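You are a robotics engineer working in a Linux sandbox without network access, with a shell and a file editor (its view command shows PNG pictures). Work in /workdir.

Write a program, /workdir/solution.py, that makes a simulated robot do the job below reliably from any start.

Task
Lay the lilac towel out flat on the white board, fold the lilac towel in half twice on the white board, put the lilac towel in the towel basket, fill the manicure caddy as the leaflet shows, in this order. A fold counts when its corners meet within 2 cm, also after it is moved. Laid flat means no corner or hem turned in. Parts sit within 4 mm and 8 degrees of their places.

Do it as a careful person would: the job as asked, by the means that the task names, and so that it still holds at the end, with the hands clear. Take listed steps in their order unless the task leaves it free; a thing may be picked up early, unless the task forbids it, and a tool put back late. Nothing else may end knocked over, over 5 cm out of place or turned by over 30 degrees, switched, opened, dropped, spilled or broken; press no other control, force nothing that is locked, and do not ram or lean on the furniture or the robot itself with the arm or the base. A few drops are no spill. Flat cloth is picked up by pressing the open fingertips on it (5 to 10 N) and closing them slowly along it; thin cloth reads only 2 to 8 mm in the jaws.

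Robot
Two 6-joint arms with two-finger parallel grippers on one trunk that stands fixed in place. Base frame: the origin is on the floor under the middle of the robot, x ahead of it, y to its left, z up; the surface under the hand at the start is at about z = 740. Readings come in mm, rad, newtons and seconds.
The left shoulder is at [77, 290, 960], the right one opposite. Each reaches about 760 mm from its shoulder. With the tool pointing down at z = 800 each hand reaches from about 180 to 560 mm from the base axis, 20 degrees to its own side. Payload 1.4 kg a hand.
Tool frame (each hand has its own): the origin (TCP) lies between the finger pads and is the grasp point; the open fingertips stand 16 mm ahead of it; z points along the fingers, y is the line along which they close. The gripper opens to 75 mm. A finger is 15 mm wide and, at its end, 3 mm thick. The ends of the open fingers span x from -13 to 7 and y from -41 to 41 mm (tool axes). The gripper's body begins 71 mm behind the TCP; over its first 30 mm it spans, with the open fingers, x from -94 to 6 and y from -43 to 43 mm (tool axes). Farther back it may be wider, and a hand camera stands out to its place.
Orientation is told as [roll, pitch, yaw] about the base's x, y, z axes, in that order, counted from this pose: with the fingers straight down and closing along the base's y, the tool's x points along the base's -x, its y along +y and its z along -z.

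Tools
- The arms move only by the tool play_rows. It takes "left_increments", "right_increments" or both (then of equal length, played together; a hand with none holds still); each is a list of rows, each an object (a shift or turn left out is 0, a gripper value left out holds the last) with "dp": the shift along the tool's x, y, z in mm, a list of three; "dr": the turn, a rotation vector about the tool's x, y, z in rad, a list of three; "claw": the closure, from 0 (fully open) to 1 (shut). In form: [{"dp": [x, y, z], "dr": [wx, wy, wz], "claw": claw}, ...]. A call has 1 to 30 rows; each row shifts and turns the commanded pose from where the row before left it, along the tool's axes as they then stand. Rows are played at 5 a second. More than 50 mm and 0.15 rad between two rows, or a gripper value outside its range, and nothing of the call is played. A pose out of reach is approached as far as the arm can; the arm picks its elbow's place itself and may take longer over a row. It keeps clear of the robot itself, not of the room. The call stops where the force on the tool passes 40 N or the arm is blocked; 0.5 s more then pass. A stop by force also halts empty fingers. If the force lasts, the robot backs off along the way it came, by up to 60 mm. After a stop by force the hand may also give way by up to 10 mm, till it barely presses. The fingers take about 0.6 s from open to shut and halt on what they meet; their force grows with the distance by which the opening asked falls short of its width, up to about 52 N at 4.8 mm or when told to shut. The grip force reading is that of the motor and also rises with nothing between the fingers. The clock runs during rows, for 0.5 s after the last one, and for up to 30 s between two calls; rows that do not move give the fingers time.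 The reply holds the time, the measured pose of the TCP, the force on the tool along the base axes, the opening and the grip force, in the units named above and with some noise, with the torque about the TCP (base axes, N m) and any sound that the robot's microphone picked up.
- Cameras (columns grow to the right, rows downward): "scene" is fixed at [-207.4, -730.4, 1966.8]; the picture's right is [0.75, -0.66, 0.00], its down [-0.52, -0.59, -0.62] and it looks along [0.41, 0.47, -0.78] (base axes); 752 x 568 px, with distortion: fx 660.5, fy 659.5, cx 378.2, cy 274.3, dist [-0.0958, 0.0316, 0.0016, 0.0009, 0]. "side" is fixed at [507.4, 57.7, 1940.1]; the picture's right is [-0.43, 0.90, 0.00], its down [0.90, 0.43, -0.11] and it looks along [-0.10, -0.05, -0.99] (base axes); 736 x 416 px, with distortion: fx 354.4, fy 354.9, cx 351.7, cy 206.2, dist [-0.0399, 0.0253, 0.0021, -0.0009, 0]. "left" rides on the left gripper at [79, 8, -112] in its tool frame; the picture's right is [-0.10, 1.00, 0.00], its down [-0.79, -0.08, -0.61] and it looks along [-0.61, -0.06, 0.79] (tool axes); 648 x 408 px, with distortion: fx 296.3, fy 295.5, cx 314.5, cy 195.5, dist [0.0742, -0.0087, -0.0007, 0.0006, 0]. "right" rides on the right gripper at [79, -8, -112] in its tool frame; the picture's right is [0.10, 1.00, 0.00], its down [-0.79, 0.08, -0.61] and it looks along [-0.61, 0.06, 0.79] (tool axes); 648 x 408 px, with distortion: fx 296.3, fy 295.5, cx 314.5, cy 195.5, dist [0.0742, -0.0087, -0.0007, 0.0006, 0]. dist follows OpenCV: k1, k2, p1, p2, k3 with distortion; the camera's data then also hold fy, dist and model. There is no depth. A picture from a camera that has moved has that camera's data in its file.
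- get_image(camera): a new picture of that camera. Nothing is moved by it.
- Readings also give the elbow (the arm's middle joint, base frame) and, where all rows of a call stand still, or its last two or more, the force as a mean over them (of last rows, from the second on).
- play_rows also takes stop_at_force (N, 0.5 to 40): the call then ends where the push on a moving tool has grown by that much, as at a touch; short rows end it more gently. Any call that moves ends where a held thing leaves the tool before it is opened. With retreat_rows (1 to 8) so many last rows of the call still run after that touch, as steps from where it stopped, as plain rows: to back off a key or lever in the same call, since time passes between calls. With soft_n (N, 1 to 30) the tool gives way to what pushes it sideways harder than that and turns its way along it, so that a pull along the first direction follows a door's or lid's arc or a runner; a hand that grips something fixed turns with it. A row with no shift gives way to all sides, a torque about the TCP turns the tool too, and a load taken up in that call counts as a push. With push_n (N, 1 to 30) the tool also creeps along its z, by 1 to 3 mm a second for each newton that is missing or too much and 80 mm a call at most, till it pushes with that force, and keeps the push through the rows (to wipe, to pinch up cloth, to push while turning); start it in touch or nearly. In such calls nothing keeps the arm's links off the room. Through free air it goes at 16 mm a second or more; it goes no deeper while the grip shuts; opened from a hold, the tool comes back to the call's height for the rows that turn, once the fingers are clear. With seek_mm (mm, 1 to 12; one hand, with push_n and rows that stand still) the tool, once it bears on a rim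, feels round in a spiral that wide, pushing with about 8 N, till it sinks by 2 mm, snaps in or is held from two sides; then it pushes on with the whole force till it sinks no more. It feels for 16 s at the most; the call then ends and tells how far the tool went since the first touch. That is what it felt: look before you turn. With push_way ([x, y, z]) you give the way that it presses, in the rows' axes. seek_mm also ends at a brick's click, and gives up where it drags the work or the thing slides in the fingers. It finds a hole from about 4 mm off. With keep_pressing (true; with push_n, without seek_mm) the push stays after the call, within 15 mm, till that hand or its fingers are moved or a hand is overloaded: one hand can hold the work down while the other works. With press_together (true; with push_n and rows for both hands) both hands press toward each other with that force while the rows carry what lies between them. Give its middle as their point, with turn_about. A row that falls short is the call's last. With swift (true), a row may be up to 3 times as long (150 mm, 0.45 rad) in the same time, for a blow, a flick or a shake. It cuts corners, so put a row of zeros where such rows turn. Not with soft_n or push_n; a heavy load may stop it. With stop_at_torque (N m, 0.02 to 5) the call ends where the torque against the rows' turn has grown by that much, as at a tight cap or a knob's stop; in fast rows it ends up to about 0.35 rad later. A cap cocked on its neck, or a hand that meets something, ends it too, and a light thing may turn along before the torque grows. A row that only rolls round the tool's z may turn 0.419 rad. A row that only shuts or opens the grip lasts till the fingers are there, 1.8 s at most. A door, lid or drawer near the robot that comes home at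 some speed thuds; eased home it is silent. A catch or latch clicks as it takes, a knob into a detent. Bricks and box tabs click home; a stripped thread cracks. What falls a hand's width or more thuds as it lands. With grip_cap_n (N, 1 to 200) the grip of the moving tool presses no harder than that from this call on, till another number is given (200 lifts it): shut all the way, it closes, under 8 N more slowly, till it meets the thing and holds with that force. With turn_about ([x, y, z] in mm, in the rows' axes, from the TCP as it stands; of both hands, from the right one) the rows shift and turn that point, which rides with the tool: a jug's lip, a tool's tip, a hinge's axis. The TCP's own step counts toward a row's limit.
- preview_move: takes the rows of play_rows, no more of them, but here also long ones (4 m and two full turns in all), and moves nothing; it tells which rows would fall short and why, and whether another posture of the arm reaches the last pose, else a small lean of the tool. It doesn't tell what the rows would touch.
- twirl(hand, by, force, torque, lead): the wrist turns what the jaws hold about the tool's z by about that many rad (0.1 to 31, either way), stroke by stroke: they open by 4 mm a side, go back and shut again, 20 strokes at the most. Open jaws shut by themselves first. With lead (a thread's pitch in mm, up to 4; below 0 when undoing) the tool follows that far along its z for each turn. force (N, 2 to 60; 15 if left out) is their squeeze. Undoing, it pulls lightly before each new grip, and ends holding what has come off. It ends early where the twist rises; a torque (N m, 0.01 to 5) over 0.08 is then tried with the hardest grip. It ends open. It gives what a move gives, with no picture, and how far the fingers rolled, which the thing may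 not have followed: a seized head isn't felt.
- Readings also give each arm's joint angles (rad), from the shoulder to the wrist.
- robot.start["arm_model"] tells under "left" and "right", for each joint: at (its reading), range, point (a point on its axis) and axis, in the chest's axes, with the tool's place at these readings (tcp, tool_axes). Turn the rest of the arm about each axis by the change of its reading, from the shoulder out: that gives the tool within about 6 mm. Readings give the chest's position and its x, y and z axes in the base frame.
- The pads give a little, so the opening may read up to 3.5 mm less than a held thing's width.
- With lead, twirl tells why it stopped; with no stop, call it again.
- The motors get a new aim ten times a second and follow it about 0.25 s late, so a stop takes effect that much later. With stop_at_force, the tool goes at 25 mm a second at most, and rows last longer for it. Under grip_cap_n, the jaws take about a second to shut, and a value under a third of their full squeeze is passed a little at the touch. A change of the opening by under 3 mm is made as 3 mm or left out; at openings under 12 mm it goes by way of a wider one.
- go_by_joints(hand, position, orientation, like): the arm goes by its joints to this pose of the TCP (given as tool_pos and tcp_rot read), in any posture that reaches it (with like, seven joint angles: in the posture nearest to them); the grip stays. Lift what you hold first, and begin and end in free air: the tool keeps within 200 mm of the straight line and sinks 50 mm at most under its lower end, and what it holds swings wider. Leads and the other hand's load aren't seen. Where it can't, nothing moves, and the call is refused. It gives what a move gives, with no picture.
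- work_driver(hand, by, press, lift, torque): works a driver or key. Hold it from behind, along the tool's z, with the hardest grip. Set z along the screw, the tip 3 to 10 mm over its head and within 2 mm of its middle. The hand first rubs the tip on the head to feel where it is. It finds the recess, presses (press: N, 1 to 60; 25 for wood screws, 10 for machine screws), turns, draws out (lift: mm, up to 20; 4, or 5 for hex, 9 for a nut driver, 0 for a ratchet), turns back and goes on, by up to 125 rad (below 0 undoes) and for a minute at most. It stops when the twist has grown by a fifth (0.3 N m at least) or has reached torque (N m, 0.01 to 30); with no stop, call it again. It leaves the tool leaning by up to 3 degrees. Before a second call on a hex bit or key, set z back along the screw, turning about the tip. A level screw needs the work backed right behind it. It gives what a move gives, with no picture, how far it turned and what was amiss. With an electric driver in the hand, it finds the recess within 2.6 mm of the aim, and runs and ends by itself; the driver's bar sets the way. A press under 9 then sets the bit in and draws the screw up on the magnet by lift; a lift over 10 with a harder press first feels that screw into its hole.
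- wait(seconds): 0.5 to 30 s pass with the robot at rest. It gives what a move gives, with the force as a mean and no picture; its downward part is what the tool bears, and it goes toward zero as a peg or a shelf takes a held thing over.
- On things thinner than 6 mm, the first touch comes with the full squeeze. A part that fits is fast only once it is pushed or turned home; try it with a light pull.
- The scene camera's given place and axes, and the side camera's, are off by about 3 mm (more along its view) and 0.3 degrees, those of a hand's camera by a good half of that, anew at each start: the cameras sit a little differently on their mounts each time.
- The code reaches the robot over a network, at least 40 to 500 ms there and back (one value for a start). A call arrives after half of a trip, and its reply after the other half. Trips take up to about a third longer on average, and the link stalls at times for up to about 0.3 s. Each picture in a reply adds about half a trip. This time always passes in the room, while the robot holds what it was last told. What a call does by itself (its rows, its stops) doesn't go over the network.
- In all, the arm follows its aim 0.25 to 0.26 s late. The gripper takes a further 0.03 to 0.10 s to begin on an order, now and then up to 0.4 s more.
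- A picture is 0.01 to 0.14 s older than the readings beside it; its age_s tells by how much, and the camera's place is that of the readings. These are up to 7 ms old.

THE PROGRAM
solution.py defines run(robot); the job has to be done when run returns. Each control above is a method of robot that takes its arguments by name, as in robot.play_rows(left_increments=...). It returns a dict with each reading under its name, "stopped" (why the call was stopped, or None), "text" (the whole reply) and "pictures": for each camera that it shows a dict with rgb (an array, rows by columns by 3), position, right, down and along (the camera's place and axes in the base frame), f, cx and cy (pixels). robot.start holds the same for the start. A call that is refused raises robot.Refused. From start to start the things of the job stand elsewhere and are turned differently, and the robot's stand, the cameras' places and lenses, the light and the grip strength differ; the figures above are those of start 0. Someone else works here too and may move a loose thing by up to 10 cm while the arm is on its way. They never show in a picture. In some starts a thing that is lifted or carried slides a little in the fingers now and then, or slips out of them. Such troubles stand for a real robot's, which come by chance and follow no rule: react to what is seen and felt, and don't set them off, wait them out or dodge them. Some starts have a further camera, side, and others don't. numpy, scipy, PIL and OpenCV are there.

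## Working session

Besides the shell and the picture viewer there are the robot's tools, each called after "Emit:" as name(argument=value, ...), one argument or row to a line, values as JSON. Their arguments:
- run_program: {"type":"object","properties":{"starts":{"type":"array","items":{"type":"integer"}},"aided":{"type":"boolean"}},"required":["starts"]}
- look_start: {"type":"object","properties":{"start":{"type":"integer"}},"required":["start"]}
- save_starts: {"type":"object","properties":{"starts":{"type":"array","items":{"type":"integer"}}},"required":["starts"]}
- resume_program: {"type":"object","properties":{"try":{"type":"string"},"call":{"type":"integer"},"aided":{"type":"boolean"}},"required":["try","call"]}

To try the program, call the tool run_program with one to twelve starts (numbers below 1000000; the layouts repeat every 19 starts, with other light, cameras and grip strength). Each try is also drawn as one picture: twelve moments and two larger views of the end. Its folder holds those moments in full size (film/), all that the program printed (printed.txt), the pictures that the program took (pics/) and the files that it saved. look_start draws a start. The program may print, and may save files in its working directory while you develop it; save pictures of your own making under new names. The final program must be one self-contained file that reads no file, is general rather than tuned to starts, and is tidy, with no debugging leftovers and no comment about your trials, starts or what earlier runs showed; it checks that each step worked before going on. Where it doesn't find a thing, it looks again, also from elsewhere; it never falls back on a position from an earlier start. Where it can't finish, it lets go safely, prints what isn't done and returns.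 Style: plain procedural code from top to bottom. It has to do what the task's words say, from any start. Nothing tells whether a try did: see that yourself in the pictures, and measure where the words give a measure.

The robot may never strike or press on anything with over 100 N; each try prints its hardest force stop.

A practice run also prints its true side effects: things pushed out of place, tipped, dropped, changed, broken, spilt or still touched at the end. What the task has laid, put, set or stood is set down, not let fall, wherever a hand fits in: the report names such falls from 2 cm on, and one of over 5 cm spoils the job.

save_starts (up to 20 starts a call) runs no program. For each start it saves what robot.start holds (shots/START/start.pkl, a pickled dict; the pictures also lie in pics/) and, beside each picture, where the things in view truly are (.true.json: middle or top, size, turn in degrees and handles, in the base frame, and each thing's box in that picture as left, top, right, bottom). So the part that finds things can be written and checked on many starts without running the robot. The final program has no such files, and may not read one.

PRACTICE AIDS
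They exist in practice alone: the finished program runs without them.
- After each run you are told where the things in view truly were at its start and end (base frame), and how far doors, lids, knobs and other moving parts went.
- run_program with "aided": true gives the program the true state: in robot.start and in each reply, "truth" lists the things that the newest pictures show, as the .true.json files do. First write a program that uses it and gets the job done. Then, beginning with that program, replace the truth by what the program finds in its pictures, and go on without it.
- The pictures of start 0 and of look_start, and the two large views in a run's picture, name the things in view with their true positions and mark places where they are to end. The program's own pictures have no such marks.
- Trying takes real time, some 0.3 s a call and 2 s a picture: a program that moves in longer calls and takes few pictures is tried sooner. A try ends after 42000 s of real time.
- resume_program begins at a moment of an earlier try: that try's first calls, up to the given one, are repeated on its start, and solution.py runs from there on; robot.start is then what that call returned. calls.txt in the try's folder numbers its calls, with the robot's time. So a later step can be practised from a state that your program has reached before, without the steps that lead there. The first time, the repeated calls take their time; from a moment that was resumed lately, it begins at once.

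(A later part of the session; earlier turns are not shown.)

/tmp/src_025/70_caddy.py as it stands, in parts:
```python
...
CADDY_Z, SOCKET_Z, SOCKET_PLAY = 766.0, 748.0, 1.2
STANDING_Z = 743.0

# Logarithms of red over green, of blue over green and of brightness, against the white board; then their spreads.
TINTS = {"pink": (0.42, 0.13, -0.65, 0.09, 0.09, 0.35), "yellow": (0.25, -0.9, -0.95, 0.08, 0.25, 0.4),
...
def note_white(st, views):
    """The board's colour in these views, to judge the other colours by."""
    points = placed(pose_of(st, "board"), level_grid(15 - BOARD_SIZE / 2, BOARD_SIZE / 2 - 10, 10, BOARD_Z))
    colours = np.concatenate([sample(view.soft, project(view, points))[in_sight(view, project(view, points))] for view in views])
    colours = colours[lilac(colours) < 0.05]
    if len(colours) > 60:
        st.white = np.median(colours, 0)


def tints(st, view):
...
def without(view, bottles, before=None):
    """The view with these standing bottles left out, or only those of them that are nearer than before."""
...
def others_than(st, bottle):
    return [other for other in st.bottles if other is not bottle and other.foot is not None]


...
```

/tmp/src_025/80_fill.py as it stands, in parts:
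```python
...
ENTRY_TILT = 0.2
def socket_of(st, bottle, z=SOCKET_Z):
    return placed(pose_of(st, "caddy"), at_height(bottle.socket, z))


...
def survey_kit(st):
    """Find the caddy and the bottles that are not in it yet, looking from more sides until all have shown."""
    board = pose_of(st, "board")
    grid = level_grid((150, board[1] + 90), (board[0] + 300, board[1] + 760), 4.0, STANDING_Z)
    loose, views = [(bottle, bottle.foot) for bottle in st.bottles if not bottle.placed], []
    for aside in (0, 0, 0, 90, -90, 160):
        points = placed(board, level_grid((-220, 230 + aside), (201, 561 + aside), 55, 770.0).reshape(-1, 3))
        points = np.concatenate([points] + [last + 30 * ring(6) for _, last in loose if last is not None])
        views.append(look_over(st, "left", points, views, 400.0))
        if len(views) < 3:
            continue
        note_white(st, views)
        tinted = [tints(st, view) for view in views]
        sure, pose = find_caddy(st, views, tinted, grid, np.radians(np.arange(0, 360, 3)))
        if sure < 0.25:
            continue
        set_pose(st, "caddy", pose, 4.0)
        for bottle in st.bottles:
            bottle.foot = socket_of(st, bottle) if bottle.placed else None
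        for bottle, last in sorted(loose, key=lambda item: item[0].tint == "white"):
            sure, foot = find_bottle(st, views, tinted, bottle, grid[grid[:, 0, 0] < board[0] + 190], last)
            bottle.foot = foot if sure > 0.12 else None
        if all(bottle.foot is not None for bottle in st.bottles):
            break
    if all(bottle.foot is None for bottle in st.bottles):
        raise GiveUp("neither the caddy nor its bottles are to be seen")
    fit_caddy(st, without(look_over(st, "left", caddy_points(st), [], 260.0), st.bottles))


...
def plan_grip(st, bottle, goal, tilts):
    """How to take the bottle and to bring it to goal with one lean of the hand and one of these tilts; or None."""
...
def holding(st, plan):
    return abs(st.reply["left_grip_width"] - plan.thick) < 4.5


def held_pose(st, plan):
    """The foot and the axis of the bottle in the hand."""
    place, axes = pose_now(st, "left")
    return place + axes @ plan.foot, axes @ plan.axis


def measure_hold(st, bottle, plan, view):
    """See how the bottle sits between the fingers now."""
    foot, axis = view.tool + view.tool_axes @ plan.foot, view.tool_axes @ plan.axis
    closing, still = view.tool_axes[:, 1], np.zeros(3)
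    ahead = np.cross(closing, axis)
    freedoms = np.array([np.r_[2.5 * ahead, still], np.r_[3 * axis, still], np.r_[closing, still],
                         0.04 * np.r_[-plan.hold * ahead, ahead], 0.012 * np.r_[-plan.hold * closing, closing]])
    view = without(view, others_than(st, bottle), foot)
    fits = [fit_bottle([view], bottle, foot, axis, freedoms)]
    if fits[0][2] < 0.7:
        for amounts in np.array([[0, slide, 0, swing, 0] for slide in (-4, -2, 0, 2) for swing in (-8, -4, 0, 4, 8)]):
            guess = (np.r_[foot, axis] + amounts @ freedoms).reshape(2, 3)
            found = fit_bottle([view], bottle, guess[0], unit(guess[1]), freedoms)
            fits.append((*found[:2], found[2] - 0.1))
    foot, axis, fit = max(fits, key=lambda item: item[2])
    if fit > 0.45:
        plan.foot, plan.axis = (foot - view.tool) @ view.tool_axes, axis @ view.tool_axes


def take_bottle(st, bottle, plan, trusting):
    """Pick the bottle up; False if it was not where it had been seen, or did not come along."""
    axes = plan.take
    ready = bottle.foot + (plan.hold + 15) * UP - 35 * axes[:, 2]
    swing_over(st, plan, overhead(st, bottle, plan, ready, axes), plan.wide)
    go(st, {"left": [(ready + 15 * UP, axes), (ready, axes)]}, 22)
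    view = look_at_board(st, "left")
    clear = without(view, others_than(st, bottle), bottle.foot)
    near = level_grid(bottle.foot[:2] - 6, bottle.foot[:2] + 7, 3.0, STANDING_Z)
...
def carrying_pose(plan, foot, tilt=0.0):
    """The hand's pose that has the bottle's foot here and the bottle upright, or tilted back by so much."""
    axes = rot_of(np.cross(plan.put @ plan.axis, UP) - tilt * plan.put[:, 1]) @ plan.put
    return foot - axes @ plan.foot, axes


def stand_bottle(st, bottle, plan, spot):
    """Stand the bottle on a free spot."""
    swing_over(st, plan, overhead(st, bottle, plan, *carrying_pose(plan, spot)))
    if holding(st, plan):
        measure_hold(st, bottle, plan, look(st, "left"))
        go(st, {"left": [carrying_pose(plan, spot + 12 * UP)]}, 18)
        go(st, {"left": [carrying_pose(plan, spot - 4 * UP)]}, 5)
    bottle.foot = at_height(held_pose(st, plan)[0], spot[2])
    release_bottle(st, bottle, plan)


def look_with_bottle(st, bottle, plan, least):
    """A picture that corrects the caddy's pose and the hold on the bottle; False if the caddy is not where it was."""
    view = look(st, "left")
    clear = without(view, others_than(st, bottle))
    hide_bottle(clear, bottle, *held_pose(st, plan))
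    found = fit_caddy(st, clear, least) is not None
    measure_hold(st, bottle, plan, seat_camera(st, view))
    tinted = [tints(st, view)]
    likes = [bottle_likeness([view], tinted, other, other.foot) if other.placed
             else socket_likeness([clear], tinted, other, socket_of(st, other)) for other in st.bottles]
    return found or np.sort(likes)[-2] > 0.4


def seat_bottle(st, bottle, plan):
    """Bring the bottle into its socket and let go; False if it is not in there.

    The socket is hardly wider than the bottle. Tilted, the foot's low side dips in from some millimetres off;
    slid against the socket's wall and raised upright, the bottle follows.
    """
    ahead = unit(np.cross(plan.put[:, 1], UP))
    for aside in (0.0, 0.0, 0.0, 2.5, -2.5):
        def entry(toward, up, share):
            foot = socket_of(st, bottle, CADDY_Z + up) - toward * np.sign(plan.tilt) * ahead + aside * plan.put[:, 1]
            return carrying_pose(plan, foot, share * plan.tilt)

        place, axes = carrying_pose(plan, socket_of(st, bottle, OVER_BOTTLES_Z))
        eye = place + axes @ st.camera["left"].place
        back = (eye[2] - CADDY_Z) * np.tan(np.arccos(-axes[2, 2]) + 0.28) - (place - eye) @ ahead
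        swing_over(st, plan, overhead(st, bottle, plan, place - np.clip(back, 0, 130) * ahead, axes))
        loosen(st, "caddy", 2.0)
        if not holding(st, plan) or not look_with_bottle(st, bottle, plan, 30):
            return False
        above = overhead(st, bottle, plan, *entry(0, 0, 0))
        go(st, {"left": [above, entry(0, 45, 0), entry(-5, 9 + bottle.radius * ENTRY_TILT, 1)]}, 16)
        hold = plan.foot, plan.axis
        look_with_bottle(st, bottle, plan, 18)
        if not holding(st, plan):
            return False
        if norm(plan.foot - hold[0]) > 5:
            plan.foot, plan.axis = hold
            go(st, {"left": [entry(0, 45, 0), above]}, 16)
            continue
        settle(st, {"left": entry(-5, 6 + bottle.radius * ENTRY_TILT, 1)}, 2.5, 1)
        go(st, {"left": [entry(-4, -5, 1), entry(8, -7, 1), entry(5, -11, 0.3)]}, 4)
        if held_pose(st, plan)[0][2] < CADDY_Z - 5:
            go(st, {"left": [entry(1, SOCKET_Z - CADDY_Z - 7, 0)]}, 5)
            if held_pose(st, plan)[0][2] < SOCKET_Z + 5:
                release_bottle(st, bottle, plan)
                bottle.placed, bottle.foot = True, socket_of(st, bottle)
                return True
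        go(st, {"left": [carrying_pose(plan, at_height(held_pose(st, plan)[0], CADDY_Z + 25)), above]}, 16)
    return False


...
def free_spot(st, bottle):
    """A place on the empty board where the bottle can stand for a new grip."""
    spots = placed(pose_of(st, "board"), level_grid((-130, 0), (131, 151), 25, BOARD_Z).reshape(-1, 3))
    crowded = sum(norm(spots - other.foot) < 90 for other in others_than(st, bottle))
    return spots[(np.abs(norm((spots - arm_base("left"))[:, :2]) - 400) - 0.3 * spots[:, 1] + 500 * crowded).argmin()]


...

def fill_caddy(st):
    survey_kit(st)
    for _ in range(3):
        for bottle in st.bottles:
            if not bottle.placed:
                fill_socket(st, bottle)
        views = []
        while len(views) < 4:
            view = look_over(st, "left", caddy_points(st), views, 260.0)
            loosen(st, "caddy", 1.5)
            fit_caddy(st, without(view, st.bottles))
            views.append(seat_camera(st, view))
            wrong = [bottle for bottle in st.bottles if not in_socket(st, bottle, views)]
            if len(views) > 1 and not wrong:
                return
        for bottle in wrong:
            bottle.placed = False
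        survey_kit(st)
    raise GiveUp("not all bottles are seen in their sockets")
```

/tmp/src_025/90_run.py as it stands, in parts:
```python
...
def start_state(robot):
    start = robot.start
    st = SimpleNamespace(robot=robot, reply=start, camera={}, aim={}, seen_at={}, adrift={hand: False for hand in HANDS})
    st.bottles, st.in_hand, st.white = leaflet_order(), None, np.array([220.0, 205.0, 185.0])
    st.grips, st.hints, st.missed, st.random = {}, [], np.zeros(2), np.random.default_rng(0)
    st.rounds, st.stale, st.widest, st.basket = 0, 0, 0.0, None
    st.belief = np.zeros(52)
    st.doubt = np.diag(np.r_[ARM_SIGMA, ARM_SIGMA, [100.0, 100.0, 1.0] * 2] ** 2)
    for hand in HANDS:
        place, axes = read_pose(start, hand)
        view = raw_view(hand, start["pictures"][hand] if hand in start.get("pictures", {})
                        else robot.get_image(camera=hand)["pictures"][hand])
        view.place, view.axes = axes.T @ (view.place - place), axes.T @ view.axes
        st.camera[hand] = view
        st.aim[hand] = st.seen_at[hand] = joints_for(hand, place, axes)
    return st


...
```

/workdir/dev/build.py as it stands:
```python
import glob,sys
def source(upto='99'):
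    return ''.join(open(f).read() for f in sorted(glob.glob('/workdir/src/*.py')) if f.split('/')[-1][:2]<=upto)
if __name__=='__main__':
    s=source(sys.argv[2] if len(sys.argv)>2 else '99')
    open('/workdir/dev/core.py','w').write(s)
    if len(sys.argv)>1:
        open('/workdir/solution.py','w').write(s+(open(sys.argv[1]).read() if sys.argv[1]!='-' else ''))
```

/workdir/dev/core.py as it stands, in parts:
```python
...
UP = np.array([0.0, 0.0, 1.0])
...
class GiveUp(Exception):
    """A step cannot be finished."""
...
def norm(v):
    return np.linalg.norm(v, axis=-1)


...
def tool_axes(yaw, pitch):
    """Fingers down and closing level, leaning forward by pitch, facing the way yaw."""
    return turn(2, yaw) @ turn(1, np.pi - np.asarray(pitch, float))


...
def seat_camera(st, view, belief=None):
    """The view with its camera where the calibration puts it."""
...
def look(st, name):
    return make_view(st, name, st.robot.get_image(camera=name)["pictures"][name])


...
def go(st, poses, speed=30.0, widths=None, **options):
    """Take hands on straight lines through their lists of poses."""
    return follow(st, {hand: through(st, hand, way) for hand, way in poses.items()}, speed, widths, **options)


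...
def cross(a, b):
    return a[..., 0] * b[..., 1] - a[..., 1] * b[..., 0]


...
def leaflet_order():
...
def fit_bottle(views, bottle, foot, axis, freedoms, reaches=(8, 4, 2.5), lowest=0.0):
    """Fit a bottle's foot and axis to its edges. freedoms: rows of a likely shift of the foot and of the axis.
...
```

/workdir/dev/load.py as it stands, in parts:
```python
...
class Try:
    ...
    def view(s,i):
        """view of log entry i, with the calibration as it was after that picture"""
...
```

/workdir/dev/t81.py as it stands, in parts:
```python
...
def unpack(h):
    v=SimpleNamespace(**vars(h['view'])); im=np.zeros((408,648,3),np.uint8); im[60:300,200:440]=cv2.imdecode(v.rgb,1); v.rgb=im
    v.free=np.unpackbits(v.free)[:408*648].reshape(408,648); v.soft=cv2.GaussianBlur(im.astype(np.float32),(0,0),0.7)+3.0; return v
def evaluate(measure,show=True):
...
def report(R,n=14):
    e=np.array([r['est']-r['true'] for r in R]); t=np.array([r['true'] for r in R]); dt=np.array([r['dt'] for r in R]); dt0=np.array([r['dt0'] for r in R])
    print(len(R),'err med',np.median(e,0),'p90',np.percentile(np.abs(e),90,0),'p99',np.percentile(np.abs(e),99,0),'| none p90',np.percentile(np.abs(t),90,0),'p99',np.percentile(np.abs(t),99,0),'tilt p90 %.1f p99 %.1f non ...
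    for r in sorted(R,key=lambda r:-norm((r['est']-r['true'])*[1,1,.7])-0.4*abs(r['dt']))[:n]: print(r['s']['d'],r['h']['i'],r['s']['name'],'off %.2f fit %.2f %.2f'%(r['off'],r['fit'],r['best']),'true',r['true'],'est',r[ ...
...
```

```bash
cd /workdir; cat dev/rig.py dev/e13.py dev/e14.py dev/mk.sh dev/show.sh dev/load.py; ls /tmp/hold.pkl
```

```text
# ======== experiment rig (development only)
import os, pickle, time, copy, traceback
np.set_printoptions(precision=1, suppress=True, linewidth=200)
RUN = int(os.path.basename(os.getcwd()).split('_')[0]) if os.path.basename(os.getcwd())[0].isdigit() else int(os.environ.get('RUN', 0))
START = int(os.getcwd().split('_start')[-1].split('_')[0]) if '_start' in os.getcwd() else 0


class Logged:
    def __init__(self, robot):
        self.robot, self.start, self.Refused, self.log, self.st, self.truth, self.tag = robot, robot.start, robot.Refused, [], None, robot.start.get('truth'), ''
        self.known = {}
        self.t0 = time.time()
        self.note(robot.start)

    def note(self, r):
        for t in r.get('truth') or []:
            if 'centre' in t: self.known[t['name']] = t

    def __getattr__(self, name):
        def call(**kw):
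            r = getattr(self.robot, name)(**kw)
            self.note(r)
            keep = {k: v for k, v in r.items() if k not in ('pictures', 'truth')}
            keep['pictures'] = {c: {k: v for k, v in p.items() if k != 'rgb'} for c, p in (r.get('pictures') or {}).items()}
            self.log.append(dict(n=len(self.log) + 1, call=name, kw=kw, tag=self.tag, r=keep, real=time.time() - self.t0, truth=dict(self.known),
                                 aim=dict(self.st.aim) if self.st else None, belief=self.st.belief.copy() if self.st else None,
                                 doubt=self.st.doubt.astype(np.float32) if self.st and name == 'get_image' else None,
                                 seen_at=dict(self.st.seen_at) if self.st else None))
            if r.get('stopped') or 'out of reach' in r.get('text', ''):
                say("   !! call", len(self.log), self.tag, r.get('stopped'), [l for l in r['text'].split(chr(10)) if 'reach' in l])
            return r
        return call

    def save(self):
        pickle.dump(self.log, open('log.pkl', 'wb'))


def mine(st, p):
    """A true place in my frame (by the board)."""
    b = st.robot.known['white board']
    p = np.asarray(p, float)
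    return placed(pose_of(st, 'board'), at_height(local_to(np.array([*b['centre'][:2], np.radians(b['yaw'] + 90)]), p), p[..., 2]))


def own_corners(st):
    return mine(st, st.robot.known['lilac towel']['own_corners'])


def tell(st, tag, hands=()):
    st.robot.tag = tag
    t = st.robot.known.get('lilac towel', {})
    s = '%s #%d t=%.0f real=%.0f open=%s' % (tag, len(st.robot.log), st.reply['t'], time.time() - st.robot.t0, t.get('lies_open'))
    for h in hands:
        p, R = pose_now(st, h)
        s += ' | %s %s w=%.1f F=%s' % (h[0], p, st.reply[h + '_grip_width'], st.reply[h + '_force'])
        if t:
            c = (own_corners(st) - p) @ R
            k = norm(c).argmin()
            s += ' corner%d in tool %s' % (k, c[k])
    say(s)


def resumed(robot):
    """The state that an earlier try had at the call from which this one goes on."""
    import glob
    here = robot.start
    for d in sorted(glob.glob('/workdir/runs/*_start%d' % START) + glob.glob('/workdir/runs/*_start%d_*' % START), reverse=True):
        if not os.path.exists(d + '/log.pkl') or os.path.samefile(d, '.'): continue
        L = pickle.load(open(d + '/log.pkl', 'rb'))
        for i, l in enumerate(L):
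            r = l['r']
            if 't' in r and abs(r['t'] - here['t']) < 0.6 and all(norm(np.subtract(r[h + '_tool_pos'], here[h + '_tool_pos'])) < 1.5 for h in HANDS):
                say('resumed from', d, l['n'], r['t'], here['t'])
                first = pickle.load(open(d + '/start.pkl', 'rb'))
                st = start_state(SimpleNamespace(start=first))
                shots = [e for e in L if e['doubt'] is not None]
                st.doubt = ([e for e in shots if e['n'] > l['n']] or shots[-1:])[0]['doubt'].astype(float)
                st.robot, st.reply, st.belief, st.aim, st.seen_at = robot, here, l['belief'].copy(), dict(l['aim']), dict(l['seen_at'])
                robot.known = {**l['truth'], **robot.known}
                return st, first
    raise SystemExit('no such moment')


def experiment(robot, body):
    robot = Logged(robot)
    if robot.start['t'] > 0.5:
        st, first = resumed(robot)
    else:
        st, first = start_state(robot), robot.start
    robot.st = st
    pickle.dump({k: ({c: {**p, 'rgb': np.zeros(p['rgb'].shape, np.uint8)} for c, p in v.items() if c in HANDS} if k == 'pictures' else v) for k, v in first.items()}, open('start.pkl', 'wb'))
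    try:
        body(st)
    except Exception:
        say(traceback.format_exc())
    finally:
        robot.save()


def say(*a):
    with open('res.txt', 'a') as f: print(*a, file=f)
print_ = print



DEPTH = [0]
def trace(name, after=None, before=None):
    """Log each call of a function of the program."""
    inner = globals()[name]
    def outer(st, *a, **k):
        n0, t0, tag = len(st.robot.log), st.reply['t'], st.robot.tag
        label = ' '.join([name] + [x if isinstance(x, str) else x.name for x in a if isinstance(x, str) or hasattr(x, 'socket')])
        st.robot.tag = label
        if before: say('  ' * DEPTH[0] + '> ' + label, before(st, *a, **k))
        DEPTH[0] += 1
        try: r = inner(st, *a, **k)
        finally: DEPTH[0] -= 1; st.robot.tag = tag
        try: extra = after(st, r, *a, **k) if after else r
        except Exception as e: extra = 'log failed %r' % e
        if extra != 'quiet': say('  ' * DEPTH[0] + label, '#%d-%d t=%.0f+%.0f' % (n0, len(st.robot.log), t0, st.reply['t'] - t0), extra)
        if DEPTH[0] <= 1: st.robot.save()
        return r
    globals()[name] = outer


def ints(x): return np.round(x).astype(int).tolist()
def r1(x): return np.round(x, 1).tolist()
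NAMES={'remover':'remover bottle','cuticle oil':'cuticle oil bottle','hand cream':'hand cream pot','base coat':'base coat bottle','red lacquer':'red lacquer bottle','plum lacquer':'plum lacquer bottle','top coat':'top coat bottle'}
def true_foot(st,b):
    t=st.robot.known[NAMES[b.name]]; return np.array([*t['centre'][:2],t['centre'][2]-b.height/2])
def true_hole(st,b):
    c=st.robot.known['manicure caddy']; return placed([*c['centre'][:2],np.radians(c['yaw'])],at_height(b.socket,CADDY_Z))
def rel(st,b): return r1(true_foot(st,b)-true_hole(st,b)), st.robot.known[NAMES[b.name]]['tilt']


def trace_bottles():
    trace('locate_board', lambda st, r, v: r1(pose_of(st, 'board')[:2] - st.robot.known['white board']['centre'][:2]))
    trace('survey_kit', lambda st, r: (r1(pose_of(st, 'caddy')[:2] - mine(st, st.robot.known['manicure caddy']['centre'])[:2]),
          [None if b.foot is None else int(norm((b.foot - mine(st, true_foot(st, b)))[:2])) for b in st.bottles]))
    trace('take_bottle', lambda st, r, b, p, t: (r, 'hold', p.hold, 'lean %.2f tilt %.1f' % (np.arccos(-p.take[2, 2]), p.tilt), st.reply['left_grip_width'], st.reply['left_grip_force']))
    trace('look_with_bottle', lambda st, r, b, p, *a: (bool(r), 'mid', r1(held_pose(st, p)[0] + b.height / 2 * (held_pose(st, p)[1] - UP) - socket_of(st, b, CADDY_Z)), 'true', rel(st, b)))
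    trace('release_bottle', lambda st, r, b, p: 'quiet', lambda st, b, p: (r1(held_pose(st, p)[0] - socket_of(st, b, CADDY_Z)), rel(st, b)))
    trace('seat_bottle', lambda st, r, b, p: (r, rel(st, b)))
    trace('stand_bottle', lambda st, r, b, *a: rel(st, b))
    trace('in_socket', lambda st, r, b, v: 'quiet' if r else (len(v), rel(st, b)))
    trace('fill_socket', lambda st, r, b: '')
    trace('fill_caddy', lambda st, r: [rel(st, b) for b in st.bottles])


def towel_truth(st): return st.robot.known.get('lilac towel', {})
def near_true(st, p):
    d = norm(own_corners(st)[:, :2] - np.asarray(p)[:2]); return '%d:%d' % (d.argmin(), d.min())
def in_tool(st, h):
    p, R = pose_now(st, h); c = (own_corners(st) - p) @ R; k = norm(c).argmin()
    return '%s w%.1f c%d%s' % (h[0], st.reply[h + '_grip_width'], k, ints(c[k]))
def on_board(st): return [ints(at_height(local_to(pose_of(st, 'board'), c), c[2] - BOARD_Z)) for c in own_corners(st)]
def gaps(st):
    c = own_corners(st); d = norm(c[:, None, :2] - c[None, :, :2]); e = norm(c[:, None] - c[None])
    return 'pairs %s spread %d (3d %d)' % (sorted(ints(np.sort(d, 1)[:, 1])), d.max(), e.max())
FLAWS = {}
_flaws_of = flaws_of
def flaws_of(*a):
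    FLAWS.clear(); FLAWS.update(_flaws_of(*a)); return dict(FLAWS)
def flaws(st): return {k: round(float(v), 2) for k, v in FLAWS.items() if v >= (0.98 if k == 'long' else 0.9)}


class Late(Exception): pass


def trace_cloth(limit=1e9):
    def seen(st, r, *a):
        return 'open %s area %.2f' % (towel_truth(st).get('lies_open'), r.area / 100300), ['%.2f@%s' % (c.like, near_true(st, c.place)) for c in towel_corners(r) if c.like > 0.1]
    inner = globals()['see_towel']
    def limited(st, *a):
        if st.reply['t'] - st.robot.start['t'] > limit: raise Late()
        return inner(st, *a)
    globals()['see_towel'] = limited
    trace('see_towel', seen)
    trace('shape_of', lambda st, r, towel, reached: (r and r[0], flaws(st), on_board(st)) if r or reached or towel.area > 90000 else 'quiet')
    trace('open_up', lambda st, r, t: 'quiet')
    trace('pinch', lambda st, r, grips, *a: (r, ['%s %.2f d%d' % (in_tool(st, h), getattr(g, 'sure', 1), g.depth) for h, g in grips.items()]))
    trace('draw_out', lambda st, r, h: (r, in_tool(st, h)))
    trace('second_corner', lambda st, r, h: r and '%.2f@%s' % (r.sure, near_true(st, r.edge)))
    trace('spread_out', lambda st, r: ('span %d' % r, [in_tool(st, h) for h in HANDS]))
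    trace('lay_back', lambda st, r: '')
    trace('turn_round', lambda st, r, t, a: ('%.2f' % a, on_board(st)))
    trace('fold_over', lambda st, r, *a: (r, [in_tool(st, h) for h in st.grips], gaps(st)))
    for name in ('fold_forward', 'fold_across', 'put_away'): trace(name, lambda st, r, c: (r, gaps(st), on_board(st)))
    trace('find_basket', lambda st, r: r1(st.basket[:2] - mine(st, st.robot.known["towel basket"]['centre'])[:2]))
    trace('in_basket', lambda st, r: (r, flaws(st), gaps(st), ints(own_corners(st)[:, 2])))
    trace('tend_towel', lambda st, r: 'TOWEL DONE')
CAP = 720
trace_bottles(); trace_cloth(CAP - 90)
def stack(st):
    c = own_corners(st); c = c[ORDER] if ORDER else c
    box = mine(st, towel_truth(st)['corners'])[:, :2]; m = box.mean(0)
    ways = unit(box - np.roll(box, 1, 0)); lens = norm(box - np.roll(box, 1, 0)); a = ways[lens.argmax()]
    a = a * np.sign(a @ (m - c[:, :2].mean(0))); b = square_to(a, c[:, :2].mean(0) - m)
    return 'STACK %d' % norm(c[:, None, :2] - c[None, :, :2]).max(), ints((c[1:, :2] - c[0, :2]) @ np.array([b, a]).T), ints(c[:, 2] - BOARD_Z)
ORDER = []
_fa = fold_across
def fold_across(st, corners):
    c = own_corners(st); l = local_to(pose_of(st, 'board'), c)
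    right, left = [k for k in np.argsort(c[:, 2]) if l[k, 1] < 0], [k for k in np.argsort(c[:, 2]) if l[k, 1] >= 0]
    ORDER[:] = right + left[::-1]
    r = _fa(st, corners); say(*stack(st)); return r
def snaps(st, tag):
    c = own_corners(st)[:, :2].mean(0); m = mine(st, towel_truth(st)['corners'])[:, :2].mean(0); keep = st.robot.tag
    park(st, ['left'])
    for name, centre, size, dist in (('above', (c + 2 * m) / 3, 200, 260.), ('outside', c + 70 * unit(c - m), 170, 230.)):
        st.robot.tag = 'snap %s %s' % (tag, name)
        v = look_over(st, 'right', at_height(centre + rectangle((size, size)), BOARD_Z), [], dist)
    st.robot.tag = keep
_pa = put_away
def put_away(st, corners):
    snaps(st, 'board'); r = _pa(st, corners); say(*stack(st), 'box', ints(local_to(st.basket, mine(st, towel_truth(st)['corners'])))); return r
_ib = in_basket
def in_basket(st):
    r = _ib(st); snaps(st, 'basket')
    if st.reply['t'] < CAP - 290: say('FORCED REDO'); return False
    return r
trace('corner_from_above', lambda st, r, *a: ints(r - own_corners(st)[np.argsort(norm(own_corners(st)[:, :2] - r) + 3 * own_corners(st)[:, 2])[0], :2]))
_fs = fill_socket
def fill_socket(st, b):
    if st.reply['t'] > CAP - 40: raise Late()
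    return _fs(st, b)
def body(st):
    locate_board(st, [make_view(st, n, p) for n, p in st.robot.start['pictures'].items()])
    try: tend_towel(st)
    except (Late, GiveUp) as e: say('cloth stopped', repr(e))
    set_down(st); park(st, HANDS)
    if st.reply['t'] < CAP - 100:
        try: fill_caddy(st)
        except (Late, GiveUp) as e: say('bottles stopped', repr(e))
def run(robot): experiment(robot, body)
CAP = 900
trace_bottles(); trace_cloth(CAP)
def stack(st):
    c = own_corners(st); c = c[ORDER] if len(ORDER) == 4 else c
    box = mine(st, towel_truth(st)['corners'])[:, :2]; m = box.mean(0)
    ways = unit(box - np.roll(box, 1, 0)); lens = norm(box - np.roll(box, 1, 0)); a = ways[lens.argmax()]
    a = a * np.sign(a @ (m - c[:, :2].mean(0))); b = square_to(a, c[:, :2].mean(0) - m)
    return 'STACK %d' % norm(c[:, None, :2] - c[None, :, :2]).max(), ints((c[1:, :2] - c[0, :2]) @ np.array([b, a]).T), ints(c[:, 2] - BOARD_Z)
ORDER = []
_fa = fold_across
def fold_across(st, corners):
    c = own_corners(st); l = local_to(pose_of(st, 'board'), c)
    right, left = [k for k in np.argsort(c[:, 2]) if l[k, 1] < 0], [k for k in np.argsort(c[:, 2]) if l[k, 1] >= 0]
    ORDER[:] = right + left[::-1]
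    r = _fa(st, corners); say(*stack(st)); return r
_pa = put_away
def put_away(st, corners):
    r = _pa(st, corners); say(*stack(st), 'box', ints(local_to(st.basket, mine(st, towel_truth(st)['corners'])))); return r
def body(st):
    locate_board(st, [make_view(st, n, p) for n, p in st.robot.start['pictures'].items()])
    try: tend_towel(st)
    except (Late, GiveUp) as e: say('cloth stopped', repr(e))
    set_down(st); park(st, HANDS)
def run(robot): experiment(robot, body)
#!/bin/bash
# mk.sh experiment.py : solution.py = src + rig + experiment
cd /workdir; cat dev/rig.py "$@" > /tmp/extra.py; python3 dev/build.py /tmp/extra.py; python3 -m py_compile solution.py
#!/bin/sh
# show.sh RUN starts...
r=$1; shift
for k in "$@"; do echo "== $k"; sed -e 's/np.True_/T/; s/np.False_/F/; s/True/T/g; s/False/F/g; s/see_towel/SEE/; s/second_corner/2nd/; s/draw_out/draw/; s/spread_out/spread/; s/array//g' /workdir/runs/${r}_start$k/res.txt | tr -d "'" | sed 's/, /,/g; s/^ *//; s/ t=\([0-9]*\)+[0-9]*/ \1/' | grep -v "^locate\|^fold_over\|^find_basket\|^draw.*(T" | cut -c1-150; done
# rebuild views from a try's log
import sys,pickle,glob,json,os; sys.path.insert(0,'/workdir/dev')
from core import *
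from mont import mont
np.set_printoptions(precision=1,suppress=True,linewidth=200)
class Try:
    def __init__(s,d):
        s.d=d; s.L=pickle.load(open(d+'/log.pkl','rb')); k=int(d.rstrip('/').split('_start')[-1]); s.k=k
        pics={c:s.picture('%s/pics/000_%s.png'%(d,c)) for c in ('left','right','scene','side') if os.path.exists('%s/pics/000_%s.png'%(d,c))}
        if os.path.exists(d+'/start.pkl'): start=pickle.load(open(d+'/start.pkl','rb'))
        else: start=pickle.load(open(f'/workdir/shots/{k}/start.pkl','rb'))
        s.start=start; s.st=start_state(SimpleNamespace(start=start))
        files=sorted(glob.glob(d+'/pics/*.png'),key=lambda f:int(os.path.basename(f).split('_')[0])); files=[f for f in files if not os.path.basename(f).startswith('000')]
        s.shots=[i for i,l in enumerate(s.L) if l['call']=='get_image']
        s.file=dict(zip(s.shots,files))
    def picture(s,f):
        p=json.load(open(f[:-4]+'.json')); p['rgb']=cv2.imread(f)[:,:,::-1].copy(); return p
    def view(s,i):
        """view of log entry i, with the calibration as it was after that picture"""
        l=s.L[i]; st=s.st; nxt=s.L[min(i+1,len(s.L)-1)]
        st.reply=[e['r'] for e in s.L[:i] if 't' in e['r']][-1] if any('t' in e['r'] for e in s.L[:i]) else s.start
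        st.belief=nxt['belief'].copy(); st.seen_at=dict(nxt['seen_at']); st.doubt=l['doubt'].astype(float); st.aim=dict(l['aim'])
        c=l['kw']['camera']; p=dict(l['r']['pictures'][c]); p['rgb']=cv2.imread(s.file[i])[:,:,::-1].copy()
        v=make_view(st,c,p)
        if i==len(s.L)-1 and c in HANDS: v=register(st,v,'board',board_edges,(28,12,5,3),40) or v
        return v
    def mine(s,i,p):
        b=s.L[i]['truth']['white board']; p=np.asarray(p,float)
        return placed(pose_of(s.st,'board'),at_height(local_to(np.array([*b['centre'][:2],np.radians(b['yaw']+90)]),p),p[...,2]))
    def corners(s,i): return s.mine(i,s.L[i]['truth']['lilac towel']['own_corners'])
def ortho(v,B,z=748,step=1.0,half=(240,280)):
    g=level_grid(B[:2]-half,B[:2]+half,step,z); px=project(v,g)
    im=sample(v.rgb,px)[...,::-1]*(0.5+0.5*in_sight(v,px))[...,None]
    return np.ascontiguousarray(im[::-1,::-1]).astype(np.uint8), (lambda p: np.stack([g[-1,-1,1]-np.asarray(p)[...,1],g[-1,-1,0]-np.asarray(p)[...,0]],-1)/step)
/tmp/hold.pkl
```

```bash
cd /workdir; cat > dev/t83.py <<'E'
from t81 import *
def make(ah,ax,cl,sw,pen,slides=(0,5,10,15,20),reaches=(4,2.5)):
    def measure(st,bottle,plan,view):
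        foot, axis = view.tool + view.tool_axes @ plan.taken[0], view.tool_axes @ plan.taken[1]
        closing, still = view.tool_axes[:, 1], np.zeros(3)
        ahead = np.cross(closing, axis)
        freedoms = np.array([np.r_[ah * ahead, still], np.r_[ax * axis, still], np.r_[cl*closing, still], sw * np.r_[-plan.hold * ahead, ahead]])
        fits=[]
        for slide in slides:
            f=core.fit_bottle([view], bottle, foot-slide*axis, axis, freedoms, reaches)
            fits.append((f[2]-pen*(slide>0)-0.002*slide,f[0],f[1]))
        fit,foot,axis=max(fits,key=lambda i:i[0])
        if fit>0.4: plan.foot, plan.axis = (foot - view.tool) @ view.tool_axes, axis @ view.tool_axes
    return measure
for args in ((1.0,1.0,0.7,0.003,0.15),(0.5,0.5,0.5,0.002,0.15),(0.5,0.5,0.5,0.002,0.25),(0.3,0.3,0.5,0.001,0.2)):
    print(args); report(evaluate(make(*args)),8)
E
cd dev; python3 build.py; time python3 t83.py
```

```text
(1.0, 1.0, 0.7, 0.003, 0.15)
557 err med [ 0.4  0.6 -0.4] p90 [3.4 3.5 2.2] p99 [4.6 5.7 6.4] | none p90 [2.9 3.7 2.6] p99 [ 4.3  6.6 20.4] tilt p90 0.9 p99 4.5 none 0.8 4.4
016_start104 262 base coat off -0.37 fit 0.45 0.67 true [-7.6 -2.1  0.2] est [  0.4   0.4 -14.7] dt -1/-1
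016_start104 260 base coat off -0.37 fit 0.30 0.75 true [-5.9 -1.7  0.3] est [  0.1  -0.4 -14.6] dt -1/-0
024_start133 250 red lacquer off -0.62 fit 0.66 0.88 true [-2.6  3.   1.2] est [ 1.   0.5 -9.7] dt -1/-1
012_start26 113 remover off -0.72 fit 0.33 0.59 true [-0.9 -1.3 -0.2] est [ 1.5 -0.2 -9.3] dt -5/-5
012_start34 33 remover off -0.94 fit 0.60 0.60 true [ 2.5 -5.8  5. ] est [ 1.1 -0.2 -0. ] dt -5/-5
012_start34 45 remover off -0.94 fit 0.62 0.62 true [ 2.1 -5.8  5. ] est [ 1.1 -0.1  0.2] dt -5/-5
012_start34 57 remover off -0.94 fit 0.69 0.69 true [ 2.1 -5.8  4.9] est [ 1.4 -0.1 -0.1] dt -5/-5
012_start34 39 remover off -0.94 fit 0.62 0.62 true [ 2.5 -5.6  4.8] est [ 1.  -0.1  0.2] dt -5/-5
(0.5, 0.5, 0.5, 0.002, 0.15)
557 err med [ 0.3  0.6 -0.6] p90 [3.1 3.5 2.1] p99 [4.2 6.1 6.4] | none p90 [2.9 3.7 2.6] p99 [ 4.3  6.6 20.4] tilt p90 0.9 p99 4.5 none 0.8 4.4
016_start104 262 base coat off -0.37 fit 0.15 0.62 true [-7.6 -2.1  0.2] est [  0.3   0.3 -14.8] dt -1/-1
016_start104 260 base coat off -0.37 fit 0.20 0.71 true [-5.9 -1.7  0.3] est [  0.1  -0.2 -14.9] dt -1/-0
024_start133 250 red lacquer off -0.62 fit 0.50 0.75 true [-2.6  3.   1.2] est [ 0.7  0.5 -9.6] dt -1/-1
012_start34 33 remover off -0.94 fit 0.57 0.57 true [ 2.5 -5.8  5. ] est [ 0.6 -0.1  0.4] dt -5/-5
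012_start34 45 remover off -0.94 fit 0.60 0.60 true [ 2.1 -5.8  5. ] est [ 0.6 -0.1  0.4] dt -5/-5
012_start34 57 remover off -0.94 fit 0.57 0.57 true [ 2.1 -5.8  4.9] est [ 0.6 -0.   0.3] dt -5/-5
012_start34 39 remover off -0.94 fit 0.57 0.57 true [ 2.5 -5.6  4.8] est [ 0.6 -0.2  0.4] dt -5/-5
012_start34 51 remover off -0.94 fit 0.57 0.57 true [ 2.6 -5.3  4.9] est [ 0.6 -0.1  0.5] dt -5/-5
(0.5, 0.5, 0.5, 0.002, 0.25)
557 err med [ 0.3  0.6 -0.6] p90 [3.1 3.5 2.1] p99 [4.2 6.1 4.6] | none p90 [2.9 3.7 2.6] p99 [ 4.3  6.6 20.4] tilt p90 0.9 p99 4.5 none 0.8 4.4
016_start104 262 base coat off -0.37 fit 0.15 0.62 true [-7.6 -2.1  0.2] est [  0.1  -0.2 -14.9] dt -1/-1
016_start104 260 base coat off -0.37 fit 0.20 0.71 true [-5.9 -1.7  0.3] est [  0.1  -0.2 -14.9] dt -1/-0
012_start34 33 remover off -0.94 fit 0.57 0.57 true [ 2.5 -5.8  5. ] est [ 0.6 -0.1  0.4] dt -5/-5
012_start34 45 remover off -0.94 fit 0.60 0.60 true [ 2.1 -5.8  5. ] est [ 0.6 -0.1  0.4] dt -5/-5
012_start34 57 remover off -0.94 fit 0.57 0.57 true [ 2.1 -5.8  4.9] est [ 0.6 -0.   0.3] dt -5/-5
012_start34 39 remover off -0.94 fit 0.57 0.57 true [ 2.5 -5.6  4.8] est [ 0.6 -0.2  0.4] dt -5/-5
012_start34 51 remover off -0.94 fit 0.57 0.57 true [ 2.6 -5.3  4.9] est [ 0.6 -0.1  0.5] dt -5/-5
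012_start32 136 top coat off -0.62 fit 0.29 0.29 true [ 3.3 -7.3  0.5] est [ 0.1 -0.9  0.2] dt 1/1
(0.3, 0.3, 0.5, 0.001, 0.2)
557 err med [ 0.2  0.6 -0.7] p90 [2.9 3.5 2.3] p99 [4.2 6.1 6.2] | none p90 [2.9 3.7 2.6] p99 [ 4.3  6.6 20.4] tilt p90 0.9 p99 4.5 none 0.8 4.4
016_start104 262 base coat off -0.37 fit 0.15 0.54 true [-7.6 -2.1  0.2] est [  0.   -0.1 -15. ] dt -1/-1
016_start104 260 base coat off -0.37 fit 0.15 0.71 true [-5.9 -1.7  0.3] est [  0.   -0.1 -15. ] dt -1/-0
012_start34 57 remover off -0.94 fit 0.48 0.55 true [ 2.1 -5.8  4.9] est [0.1 0.  0.1] dt -5/-5
012_start34 45 remover off -0.94 fit 0.45 0.51 true [ 2.1 -5.8  5. ] est [ 0.2 -0.1  0.1] dt -5/-5
012_start34 33 remover off -0.94 fit 0.50 0.50 true [ 2.5 -5.8  5. ] est [ 0.2 -0.1  0.2] dt -5/-5
012_start34 39 remover off -0.94 fit 0.48 0.51 true [ 2.5 -5.6  4.8] est [ 0.3 -0.1  0.2] dt -5/-5
012_start34 51 remover off -0.94 fit 0.43 0.53 true [ 2.6 -5.3  4.9] est [ 0.1 -0.   0.1] dt -5/-5
012_start32 136 top coat off -0.62 fit 0.23 0.27 true [ 3.3 -7.3  0.5] est [ 0.1 -0.9  0.1] dt 1/1
real	0m55.403s
user	0m53.275s
sys	0m1.977s
```

```bash
cd /workdir; cp -r src /tmp/src_026; cat > dev/t84.py <<'E'
from t81 import *
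R=[]
for s in D:
    b=[b for b in leaflet_order() if b.name==s['name']][0]; c0=s['foot']+b.height/2*s['axis']; M=np.array([np.cross([0,1,0],s['axis']),[0,1,0],s['axis']])
    for n,h in enumerate(s['shots']):
        if abs(h['w']-2*(b.cap if s['hold']>b.neck else b.radius))>4.5: continue
        v=unpack(h); foot,axis=v.tool+v.tool_axes@s['foot'],v.tool_axes@s['axis']
        f=np.array([fit_bottle([v],b,foot-sl*axis,axis,np.eye(6)[:3],(4,2.5))[2] for sl in (0,4,8,12,16,20,24)])
        R.append((f[3:].max()-f[:3].max(),s['d'],h['i'],n,b.name,np.round(f,2).tolist(),np.round(M@(h['centre']-c0)).tolist()))
for r in sorted(R,reverse=True)[:14]: print('%.2f'%r[0],*r[1:])
E
cd dev; python3 t84.py; grep -h "> release_bottle" ../runs/02[345]_*/res.txt | sed 's/.*(\[\([^]]*\)\], (\[\([^]]*\)\].*/\1 \2/' | tr -d , | python3 -c "
import sys,numpy as np
a=np.loadtxt(sys.stdin); a=a[np.abs(a[:,0])<15]; print(len(a)); print(np.percentile(a,(0,1,5,50,95,99,100),axis=0).round(1))"
```

```text
0.40 024_start135 224 5 base coat [0.45, 0.45, 0.45, 0.55, 0.8, 0.85, 0.71] [4.0, -3.0, -21.0]
0.35 024_start135 215 2 base coat [0.3, 0.45, 0.37, 0.68, 0.8, 0.79, 0.65] [3.0, -3.0, -20.0]
0.35 024_start135 208 0 base coat [0.43, 0.41, 0.43, 0.45, 0.78, 0.74, 0.53] [2.0, -2.0, -20.0]
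0.33 024_start135 231 7 base coat [0.24, 0.38, 0.45, 0.59, 0.72, 0.79, 0.6] [4.0, -4.0, -20.0]
0.33 024_start135 217 3 base coat [0.34, 0.45, 0.45, 0.52, 0.78, 0.77, 0.67] [4.0, -4.0, -21.0]
0.29 024_start135 210 1 base coat [0.29, 0.5, 0.5, 0.55, 0.76, 0.79, 0.68] [2.0, -3.0, -21.0]
0.26 024_start135 238 9 base coat [0.35, 0.48, 0.45, 0.61, 0.7, 0.74, 0.6] [4.0, -3.0, -21.0]
0.26 024_start135 222 4 base coat [0.24, 0.34, 0.57, 0.5, 0.83, 0.83, 0.56] [4.0, -3.0, -20.0]
0.26 024_start135 236 8 base coat [0.34, 0.31, 0.55, 0.64, 0.7, 0.8, 0.58] [5.0, -2.0, -21.0]
0.23 024_start135 229 6 base coat [0.32, 0.36, 0.6, 0.51, 0.74, 0.83, 0.58] [4.0, -2.0, -21.0]
0.13 024_start139 247 0 cuticle oil [0.39, 0.28, 0.32, 0.52, 0.35, 0.3, 0.37] [0.0, 0.0, 0.0]
0.12 024_start133 250 0 red lacquer [0.7, 0.67, 0.72, 0.84, 0.55, 0.53, 0.42] [-3.0, 3.0, 1.0]
0.12 024_start135 243 10 base coat [0.26, 0.31, 0.56, 0.66, 0.59, 0.68, 0.56] [3.0, -2.0, -20.0]
0.11 016_start95 288 1 red lacquer [0.66, 0.63, 0.62, 0.76, 0.51, 0.58, 0.49] [-1.0, 1.0, 1.0]
25
[[ -7.2  -2.3 -22.   -1.8  -2.1 -18. ]
 [ -6.8  -2.2 -21.9  -1.8  -2.1 -18. ]
 [ -5.4  -1.8 -21.5  -1.6  -1.9 -18. ]
 [ -2.6  -0.4 -19.4   0.    0.1 -18. ]
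 [ -1.    1.  -17.2   2.2   2.  -17. ]
 [ -0.7   1.6 -17.    2.5   2.2 -17. ]
 [ -0.6   1.8 -17.    2.6   2.3 -17. ]]
```

```bash
cd /workdir; grep -n -A40 "take_bottle base coat" runs/024_start135/res.txt | head -50 | cut -c1-170; cat runs/024_start135/printed.txt | tail -5
```

```text
58:    take_bottle base coat #199-207 t=513+18 (True, 'hold', 62, 'lean 0.35 tilt 0.2', 14.7, 25.6)
59-      look_with_bottle base coat #208-209 t=534+0 (True, 'mid', [-53.5, 4.8, 63.6], 'true', ([-51.4, 4.5, 58.0], 2))
60-      look_with_bottle base coat #210-211 t=538+0 (True, 'mid', [-2.9, -2.9, 2.0], 'true', ([-1.4, -3.5, 0.0], 13))
61-      look_with_bottle base coat #215-216 t=550+0 (True, 'mid', [-63.9, 10.6, 61.1], 'true', ([-63.4, 10.5, 59.0], 1))
62-      look_with_bottle base coat #217-218 t=554+0 (True, 'mid', [-5.5, -2.5, 4.8], 'true', ([-3.4, -3.5, 2.0], 10))
63-      look_with_bottle base coat #222-223 t=567+0 (True, 'mid', [-62.3, 10.5, 60.0], 'true', ([-60.4, 10.5, 57.0], 1))
64-      look_with_bottle base coat #224-225 t=571+0 (True, 'mid', [-3.8, -1.9, 5.9], 'true', ([-2.4, -3.5, 2.0], 10))
65-      look_with_bottle base coat #229-230 t=583+0 (True, 'mid', [-57.9, 11.4, 60.6], 'true', ([-56.4, 11.5, 57.0], 0))
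66-      look_with_bottle base coat #231-232 t=586+0 (True, 'mid', [-2.8, 0.8, 5.7], 'true', ([-1.4, -0.5, 4.0], 10))
67-      look_with_bottle base coat #236-237 t=599+0 (True, 'mid', [-58.3, 9.2, 59.2], 'true', ([-56.4, 9.5, 56.0], 1))
68-      look_with_bottle base coat #238-239 t=603+0 (True, 'mid', [-2.7, -4.4, 7.0], 'true', ([-1.4, -4.5, 5.0], 10))
69-    seat_bottle base coat #207-242 t=531+83 (False, ([3.6, -2.5, 56.0], 6))
70-      > release_bottle base coat ([-233.9, -123.4, -20.3], ([-234.4, -122.5, -22.0], 3))
71-    stand_bottle base coat #242-248 t=614+13 ([-235.4, -123.5, -22.0], 0)
72-    survey_kit #248-256 t=627+19 ([-1.1, 1.4], [3, 2, 3, 1, 1, 0, 1])
73:    take_bottle base coat #256-264 t=646+20 (True, 'hold', 62, 'lean 0.30 tilt 0.2', 14.9, 28.1)
74-      look_with_bottle base coat #265-266 t=669+0 (True, 'mid', [-42.6, 3.8, 81.3], 'true', ([-41.4, 3.5, 79.0], 1))
75-      look_with_bottle base coat #267-268 t=673+0 (True, 'mid', [-5.7, -3.6, 2.3], 'true', ([-4.4, -3.5, 1.0], 10))
76-      > release_bottle base coat ([-1.4, -2.3, -17.0], ([-0.4, -1.5, -18.0], 0))
77-    seat_bottle base coat #264-273 t=666+22 (True, ([-0.4, -0.5, -18.0], 0))
78-  fill_socket base coat #199-273 t=513+174 
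79-bottles stopped Late()
```

```bash
cd /workdir; python3 - <<'E'
import re
p='src/80_fill.py'; s=open(p).read()
a=s.index('def measure_hold'); b=s.index('def take_bottle')
s=s[:a]+'''def has_slid(st, bottle, plan):
    """Whether the bottle shows well below where it was taken between the fingers; if so, the hold is noted anew."""
    view, slides = look(st, "left"), np.arange(0, 25, 4)
    foot, axis = held_pose(st, plan)
    view = without(view, others_than(st, bottle), foot)
    fits = np.array([fit_bottle([view], bottle, foot - slide * axis, axis, np.eye(6)[:3], (4, 2.5))[2] for slide in slides])
    slid = fits.max() > fits[:3].max() + 0.2
    plan.foot = plan.foot - slid * slides[fits.argmax()] * plan.axis
    return slid


'''+s[b:]
s=s.replace('''        measure_hold(st, bottle, plan, look(st, "left"))
        go(st, {"left": [carrying_pose(plan, spot + 12 * UP)]}, 18)
        go(st, {"left": [carrying_pose(plan, spot - 4 * UP)]}, 5)
''','''        has_slid(st, bottle, plan)
        go(st, {"left": [carrying_pose(plan, spot + 15 * UP)]}, 18)
        go(st, {"left": [carrying_pose(plan, spot - 5 * UP)]}, 5)
''')
s=s.replace('''    """A picture that corrects the caddy's pose and the hold on the bottle; False if the caddy is not where it was."""''','''    """A picture past the held bottle that corrects the caddy's pose; False if the caddy is not where it was."""''')
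s=s.replace('''    measure_hold(st, bottle, plan, seat_camera(st, view))
''','')
s=s.replace('''        if not holding(st, plan) or not look_with_bottle(st, bottle, plan, 30):''','''        if not holding(st, plan) or has_slid(st, bottle, plan) or not look_with_bottle(st, bottle, plan, 30):''')
s=s.replace('''        hold = plan.foot, plan.axis
        look_with_bottle(st, bottle, plan, 18)
        if not holding(st, plan):
            return False
        if norm(plan.foot - hold[0]) > 5:
            plan.foot, plan.axis = hold
            go(st, {"left": [entry(0, 45, 0), above]}, 16)
            continue
''','''        look_with_bottle(st, bottle, plan, 18)
''')
s=s.replace('''        if held_pose(st, plan)[0][2] < CADDY_Z - 5:''','''        if holding(st, plan) and held_pose(st, plan)[0][2] < CADDY_Z - 5:''')
s=s.replace("SOCKET_Z + 5:","SOCKET_Z + 8:")
s=s.replace("(0.0, 0.0, 0.0, 2.5, -2.5)","(0.0, 0.0, 2.5, -2.5)")
s=s.replace("bottle.foot = foot if sure > 0.12 else None","bottle.foot = foot if sure > 0.03 * (7 - len(views)) else None")
a=s.index('def fill_socket'); b=s.index('def fill_caddy')
s=s[:a]+'''def move_bottle(st, bottle, trusting):
    """Take the bottle to its socket, else to where it can be gripped anew; True if it is in the socket."""
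    spot = free_spot(st, bottle)
    plan = plan_grip(st, bottle, socket_of(st, bottle), (ENTRY_TILT, -ENTRY_TILT))
    direct, plan = plan is not None, plan or plan_grip(st, bottle, spot, (0.0,))
    if plan is None or not take_bottle(st, bottle, plan, trusting):
        return False
    if direct:
        if seat_bottle(st, bottle, plan):
            return True
        spot, plan.put = bottle.foot, plan.take
    stand_bottle(st, bottle, plan, spot)
    return False


def fill_socket(st, bottle):
    """Bring a bottle into its socket. Found twice at one place, it is taken there even if the close look doubts it."""
    trusting = False
    for _ in range(7):
        stood = bottle.foot
        if stood is not None and move_bottle(st, bottle, trusting):
            return
        survey_kit(st)
        trusting = stood is not None and bottle.foot is not None and norm(bottle.foot - stood) < 6
    raise GiveUp(f"the {bottle.name} " + ("is not seen standing anywhere" if bottle.foot is None else "does not get into its socket"))


'''+s[b:]
open(p,'w').write(s)
p='src/70_caddy.py'; s=open(p).read()
s=s.replace('''    """The board's colour in these views, to judge the other colours by."""''','''    """The board's colour in these views, to judge the other colours by; where it is overexposed, its blue tells."""''')
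s=s.replace('''        st.white = np.median(colours, 0)
''','''        white = np.median(colours, 0)
        st.white = np.where(white > 250, np.maximum(white, white[2] * USUAL_WHITE / USUAL_WHITE[2]), white)
''')
s=s.replace('''STANDING_Z = 743.0
''','''STANDING_Z = 743.0
USUAL_WHITE = np.array([220.0, 205.0, 185.0])
''')
open(p,'w').write(s)
p='src/90_run.py'; s=open(p).read()
s=s.replace("np.array([220.0, 205.0, 185.0])","USUAL_WHITE")
open(p,'w').write(s)
E
python3 dev/build.py; cat runs/026_start157/calls.txt | grep get_image | awk '{print $2}' | tail -22 | tr '\n' ' '; cat dev/t79.py
```

```text
1613.4 1617.7 1634.2 1638.3 1646.1 1663.8 1666.6 1671.3 1711.5 1720.1 1724.0 1728.8 1735.7 1746.7 1753.5 1760.1 1766.3 1779.6 1782.8 1800.3 1813.0 1816.8 from blind import *
import core
B=Blind('/workdir/runs/026_start161'); st=B.st; V=[]
for v in B.views():
    if 496<v.t<578: V.append(v)
    st.reply['left_grip_width']=14.5 if v.t>496 else 0
b=st.bottles[3]; R=V[0].tool_axes
plan=SimpleNamespace(hold=62,foot=-62*UP@R,axis=UP@R); plan.foot[1]=plan.axis[1]=0; print(plan.foot,plan.axis.round(2).tolist())
fb=core.fit_bottle; F=[]
def spy(*a,**k): r=fb(*a,**k); F.append(r[2]); return r
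core.fit_bottle=spy; ims=[]; first=plan.foot.copy(),plan.axis.copy()
for v in V[1:]:
    F.clear(); measure_hold(st,b,plan,v); print(int(v.t),plan.foot,plan.axis.round(2).tolist(),'fit %.2f max %.2f'%(F[0],max(F)),'tool',v.tool,'foot0',v.tool+v.tool_axes@first[0])
    im=cv2.resize(np.ascontiguousarray(v.rgb[110:230,260:380,::-1]),None,fx=3.3,fy=3.3,interpolation=cv2.INTER_CUBIC)
    for (f,a),col in ((first,(0,200,0)),((plan.foot,plan.axis),(0,0,255))):
        for p in project(v,bottle_outline(v,b,v.tool+v.tool_axes@f,v.tool_axes@a)[0]): cv2.circle(im,tuple(np.int32((p-(260,110)+0.5)*3.3)),1,col,-1)
    ims.append(im)
mont(ims,'/workdir/v/m1.png',4,396,396)
```

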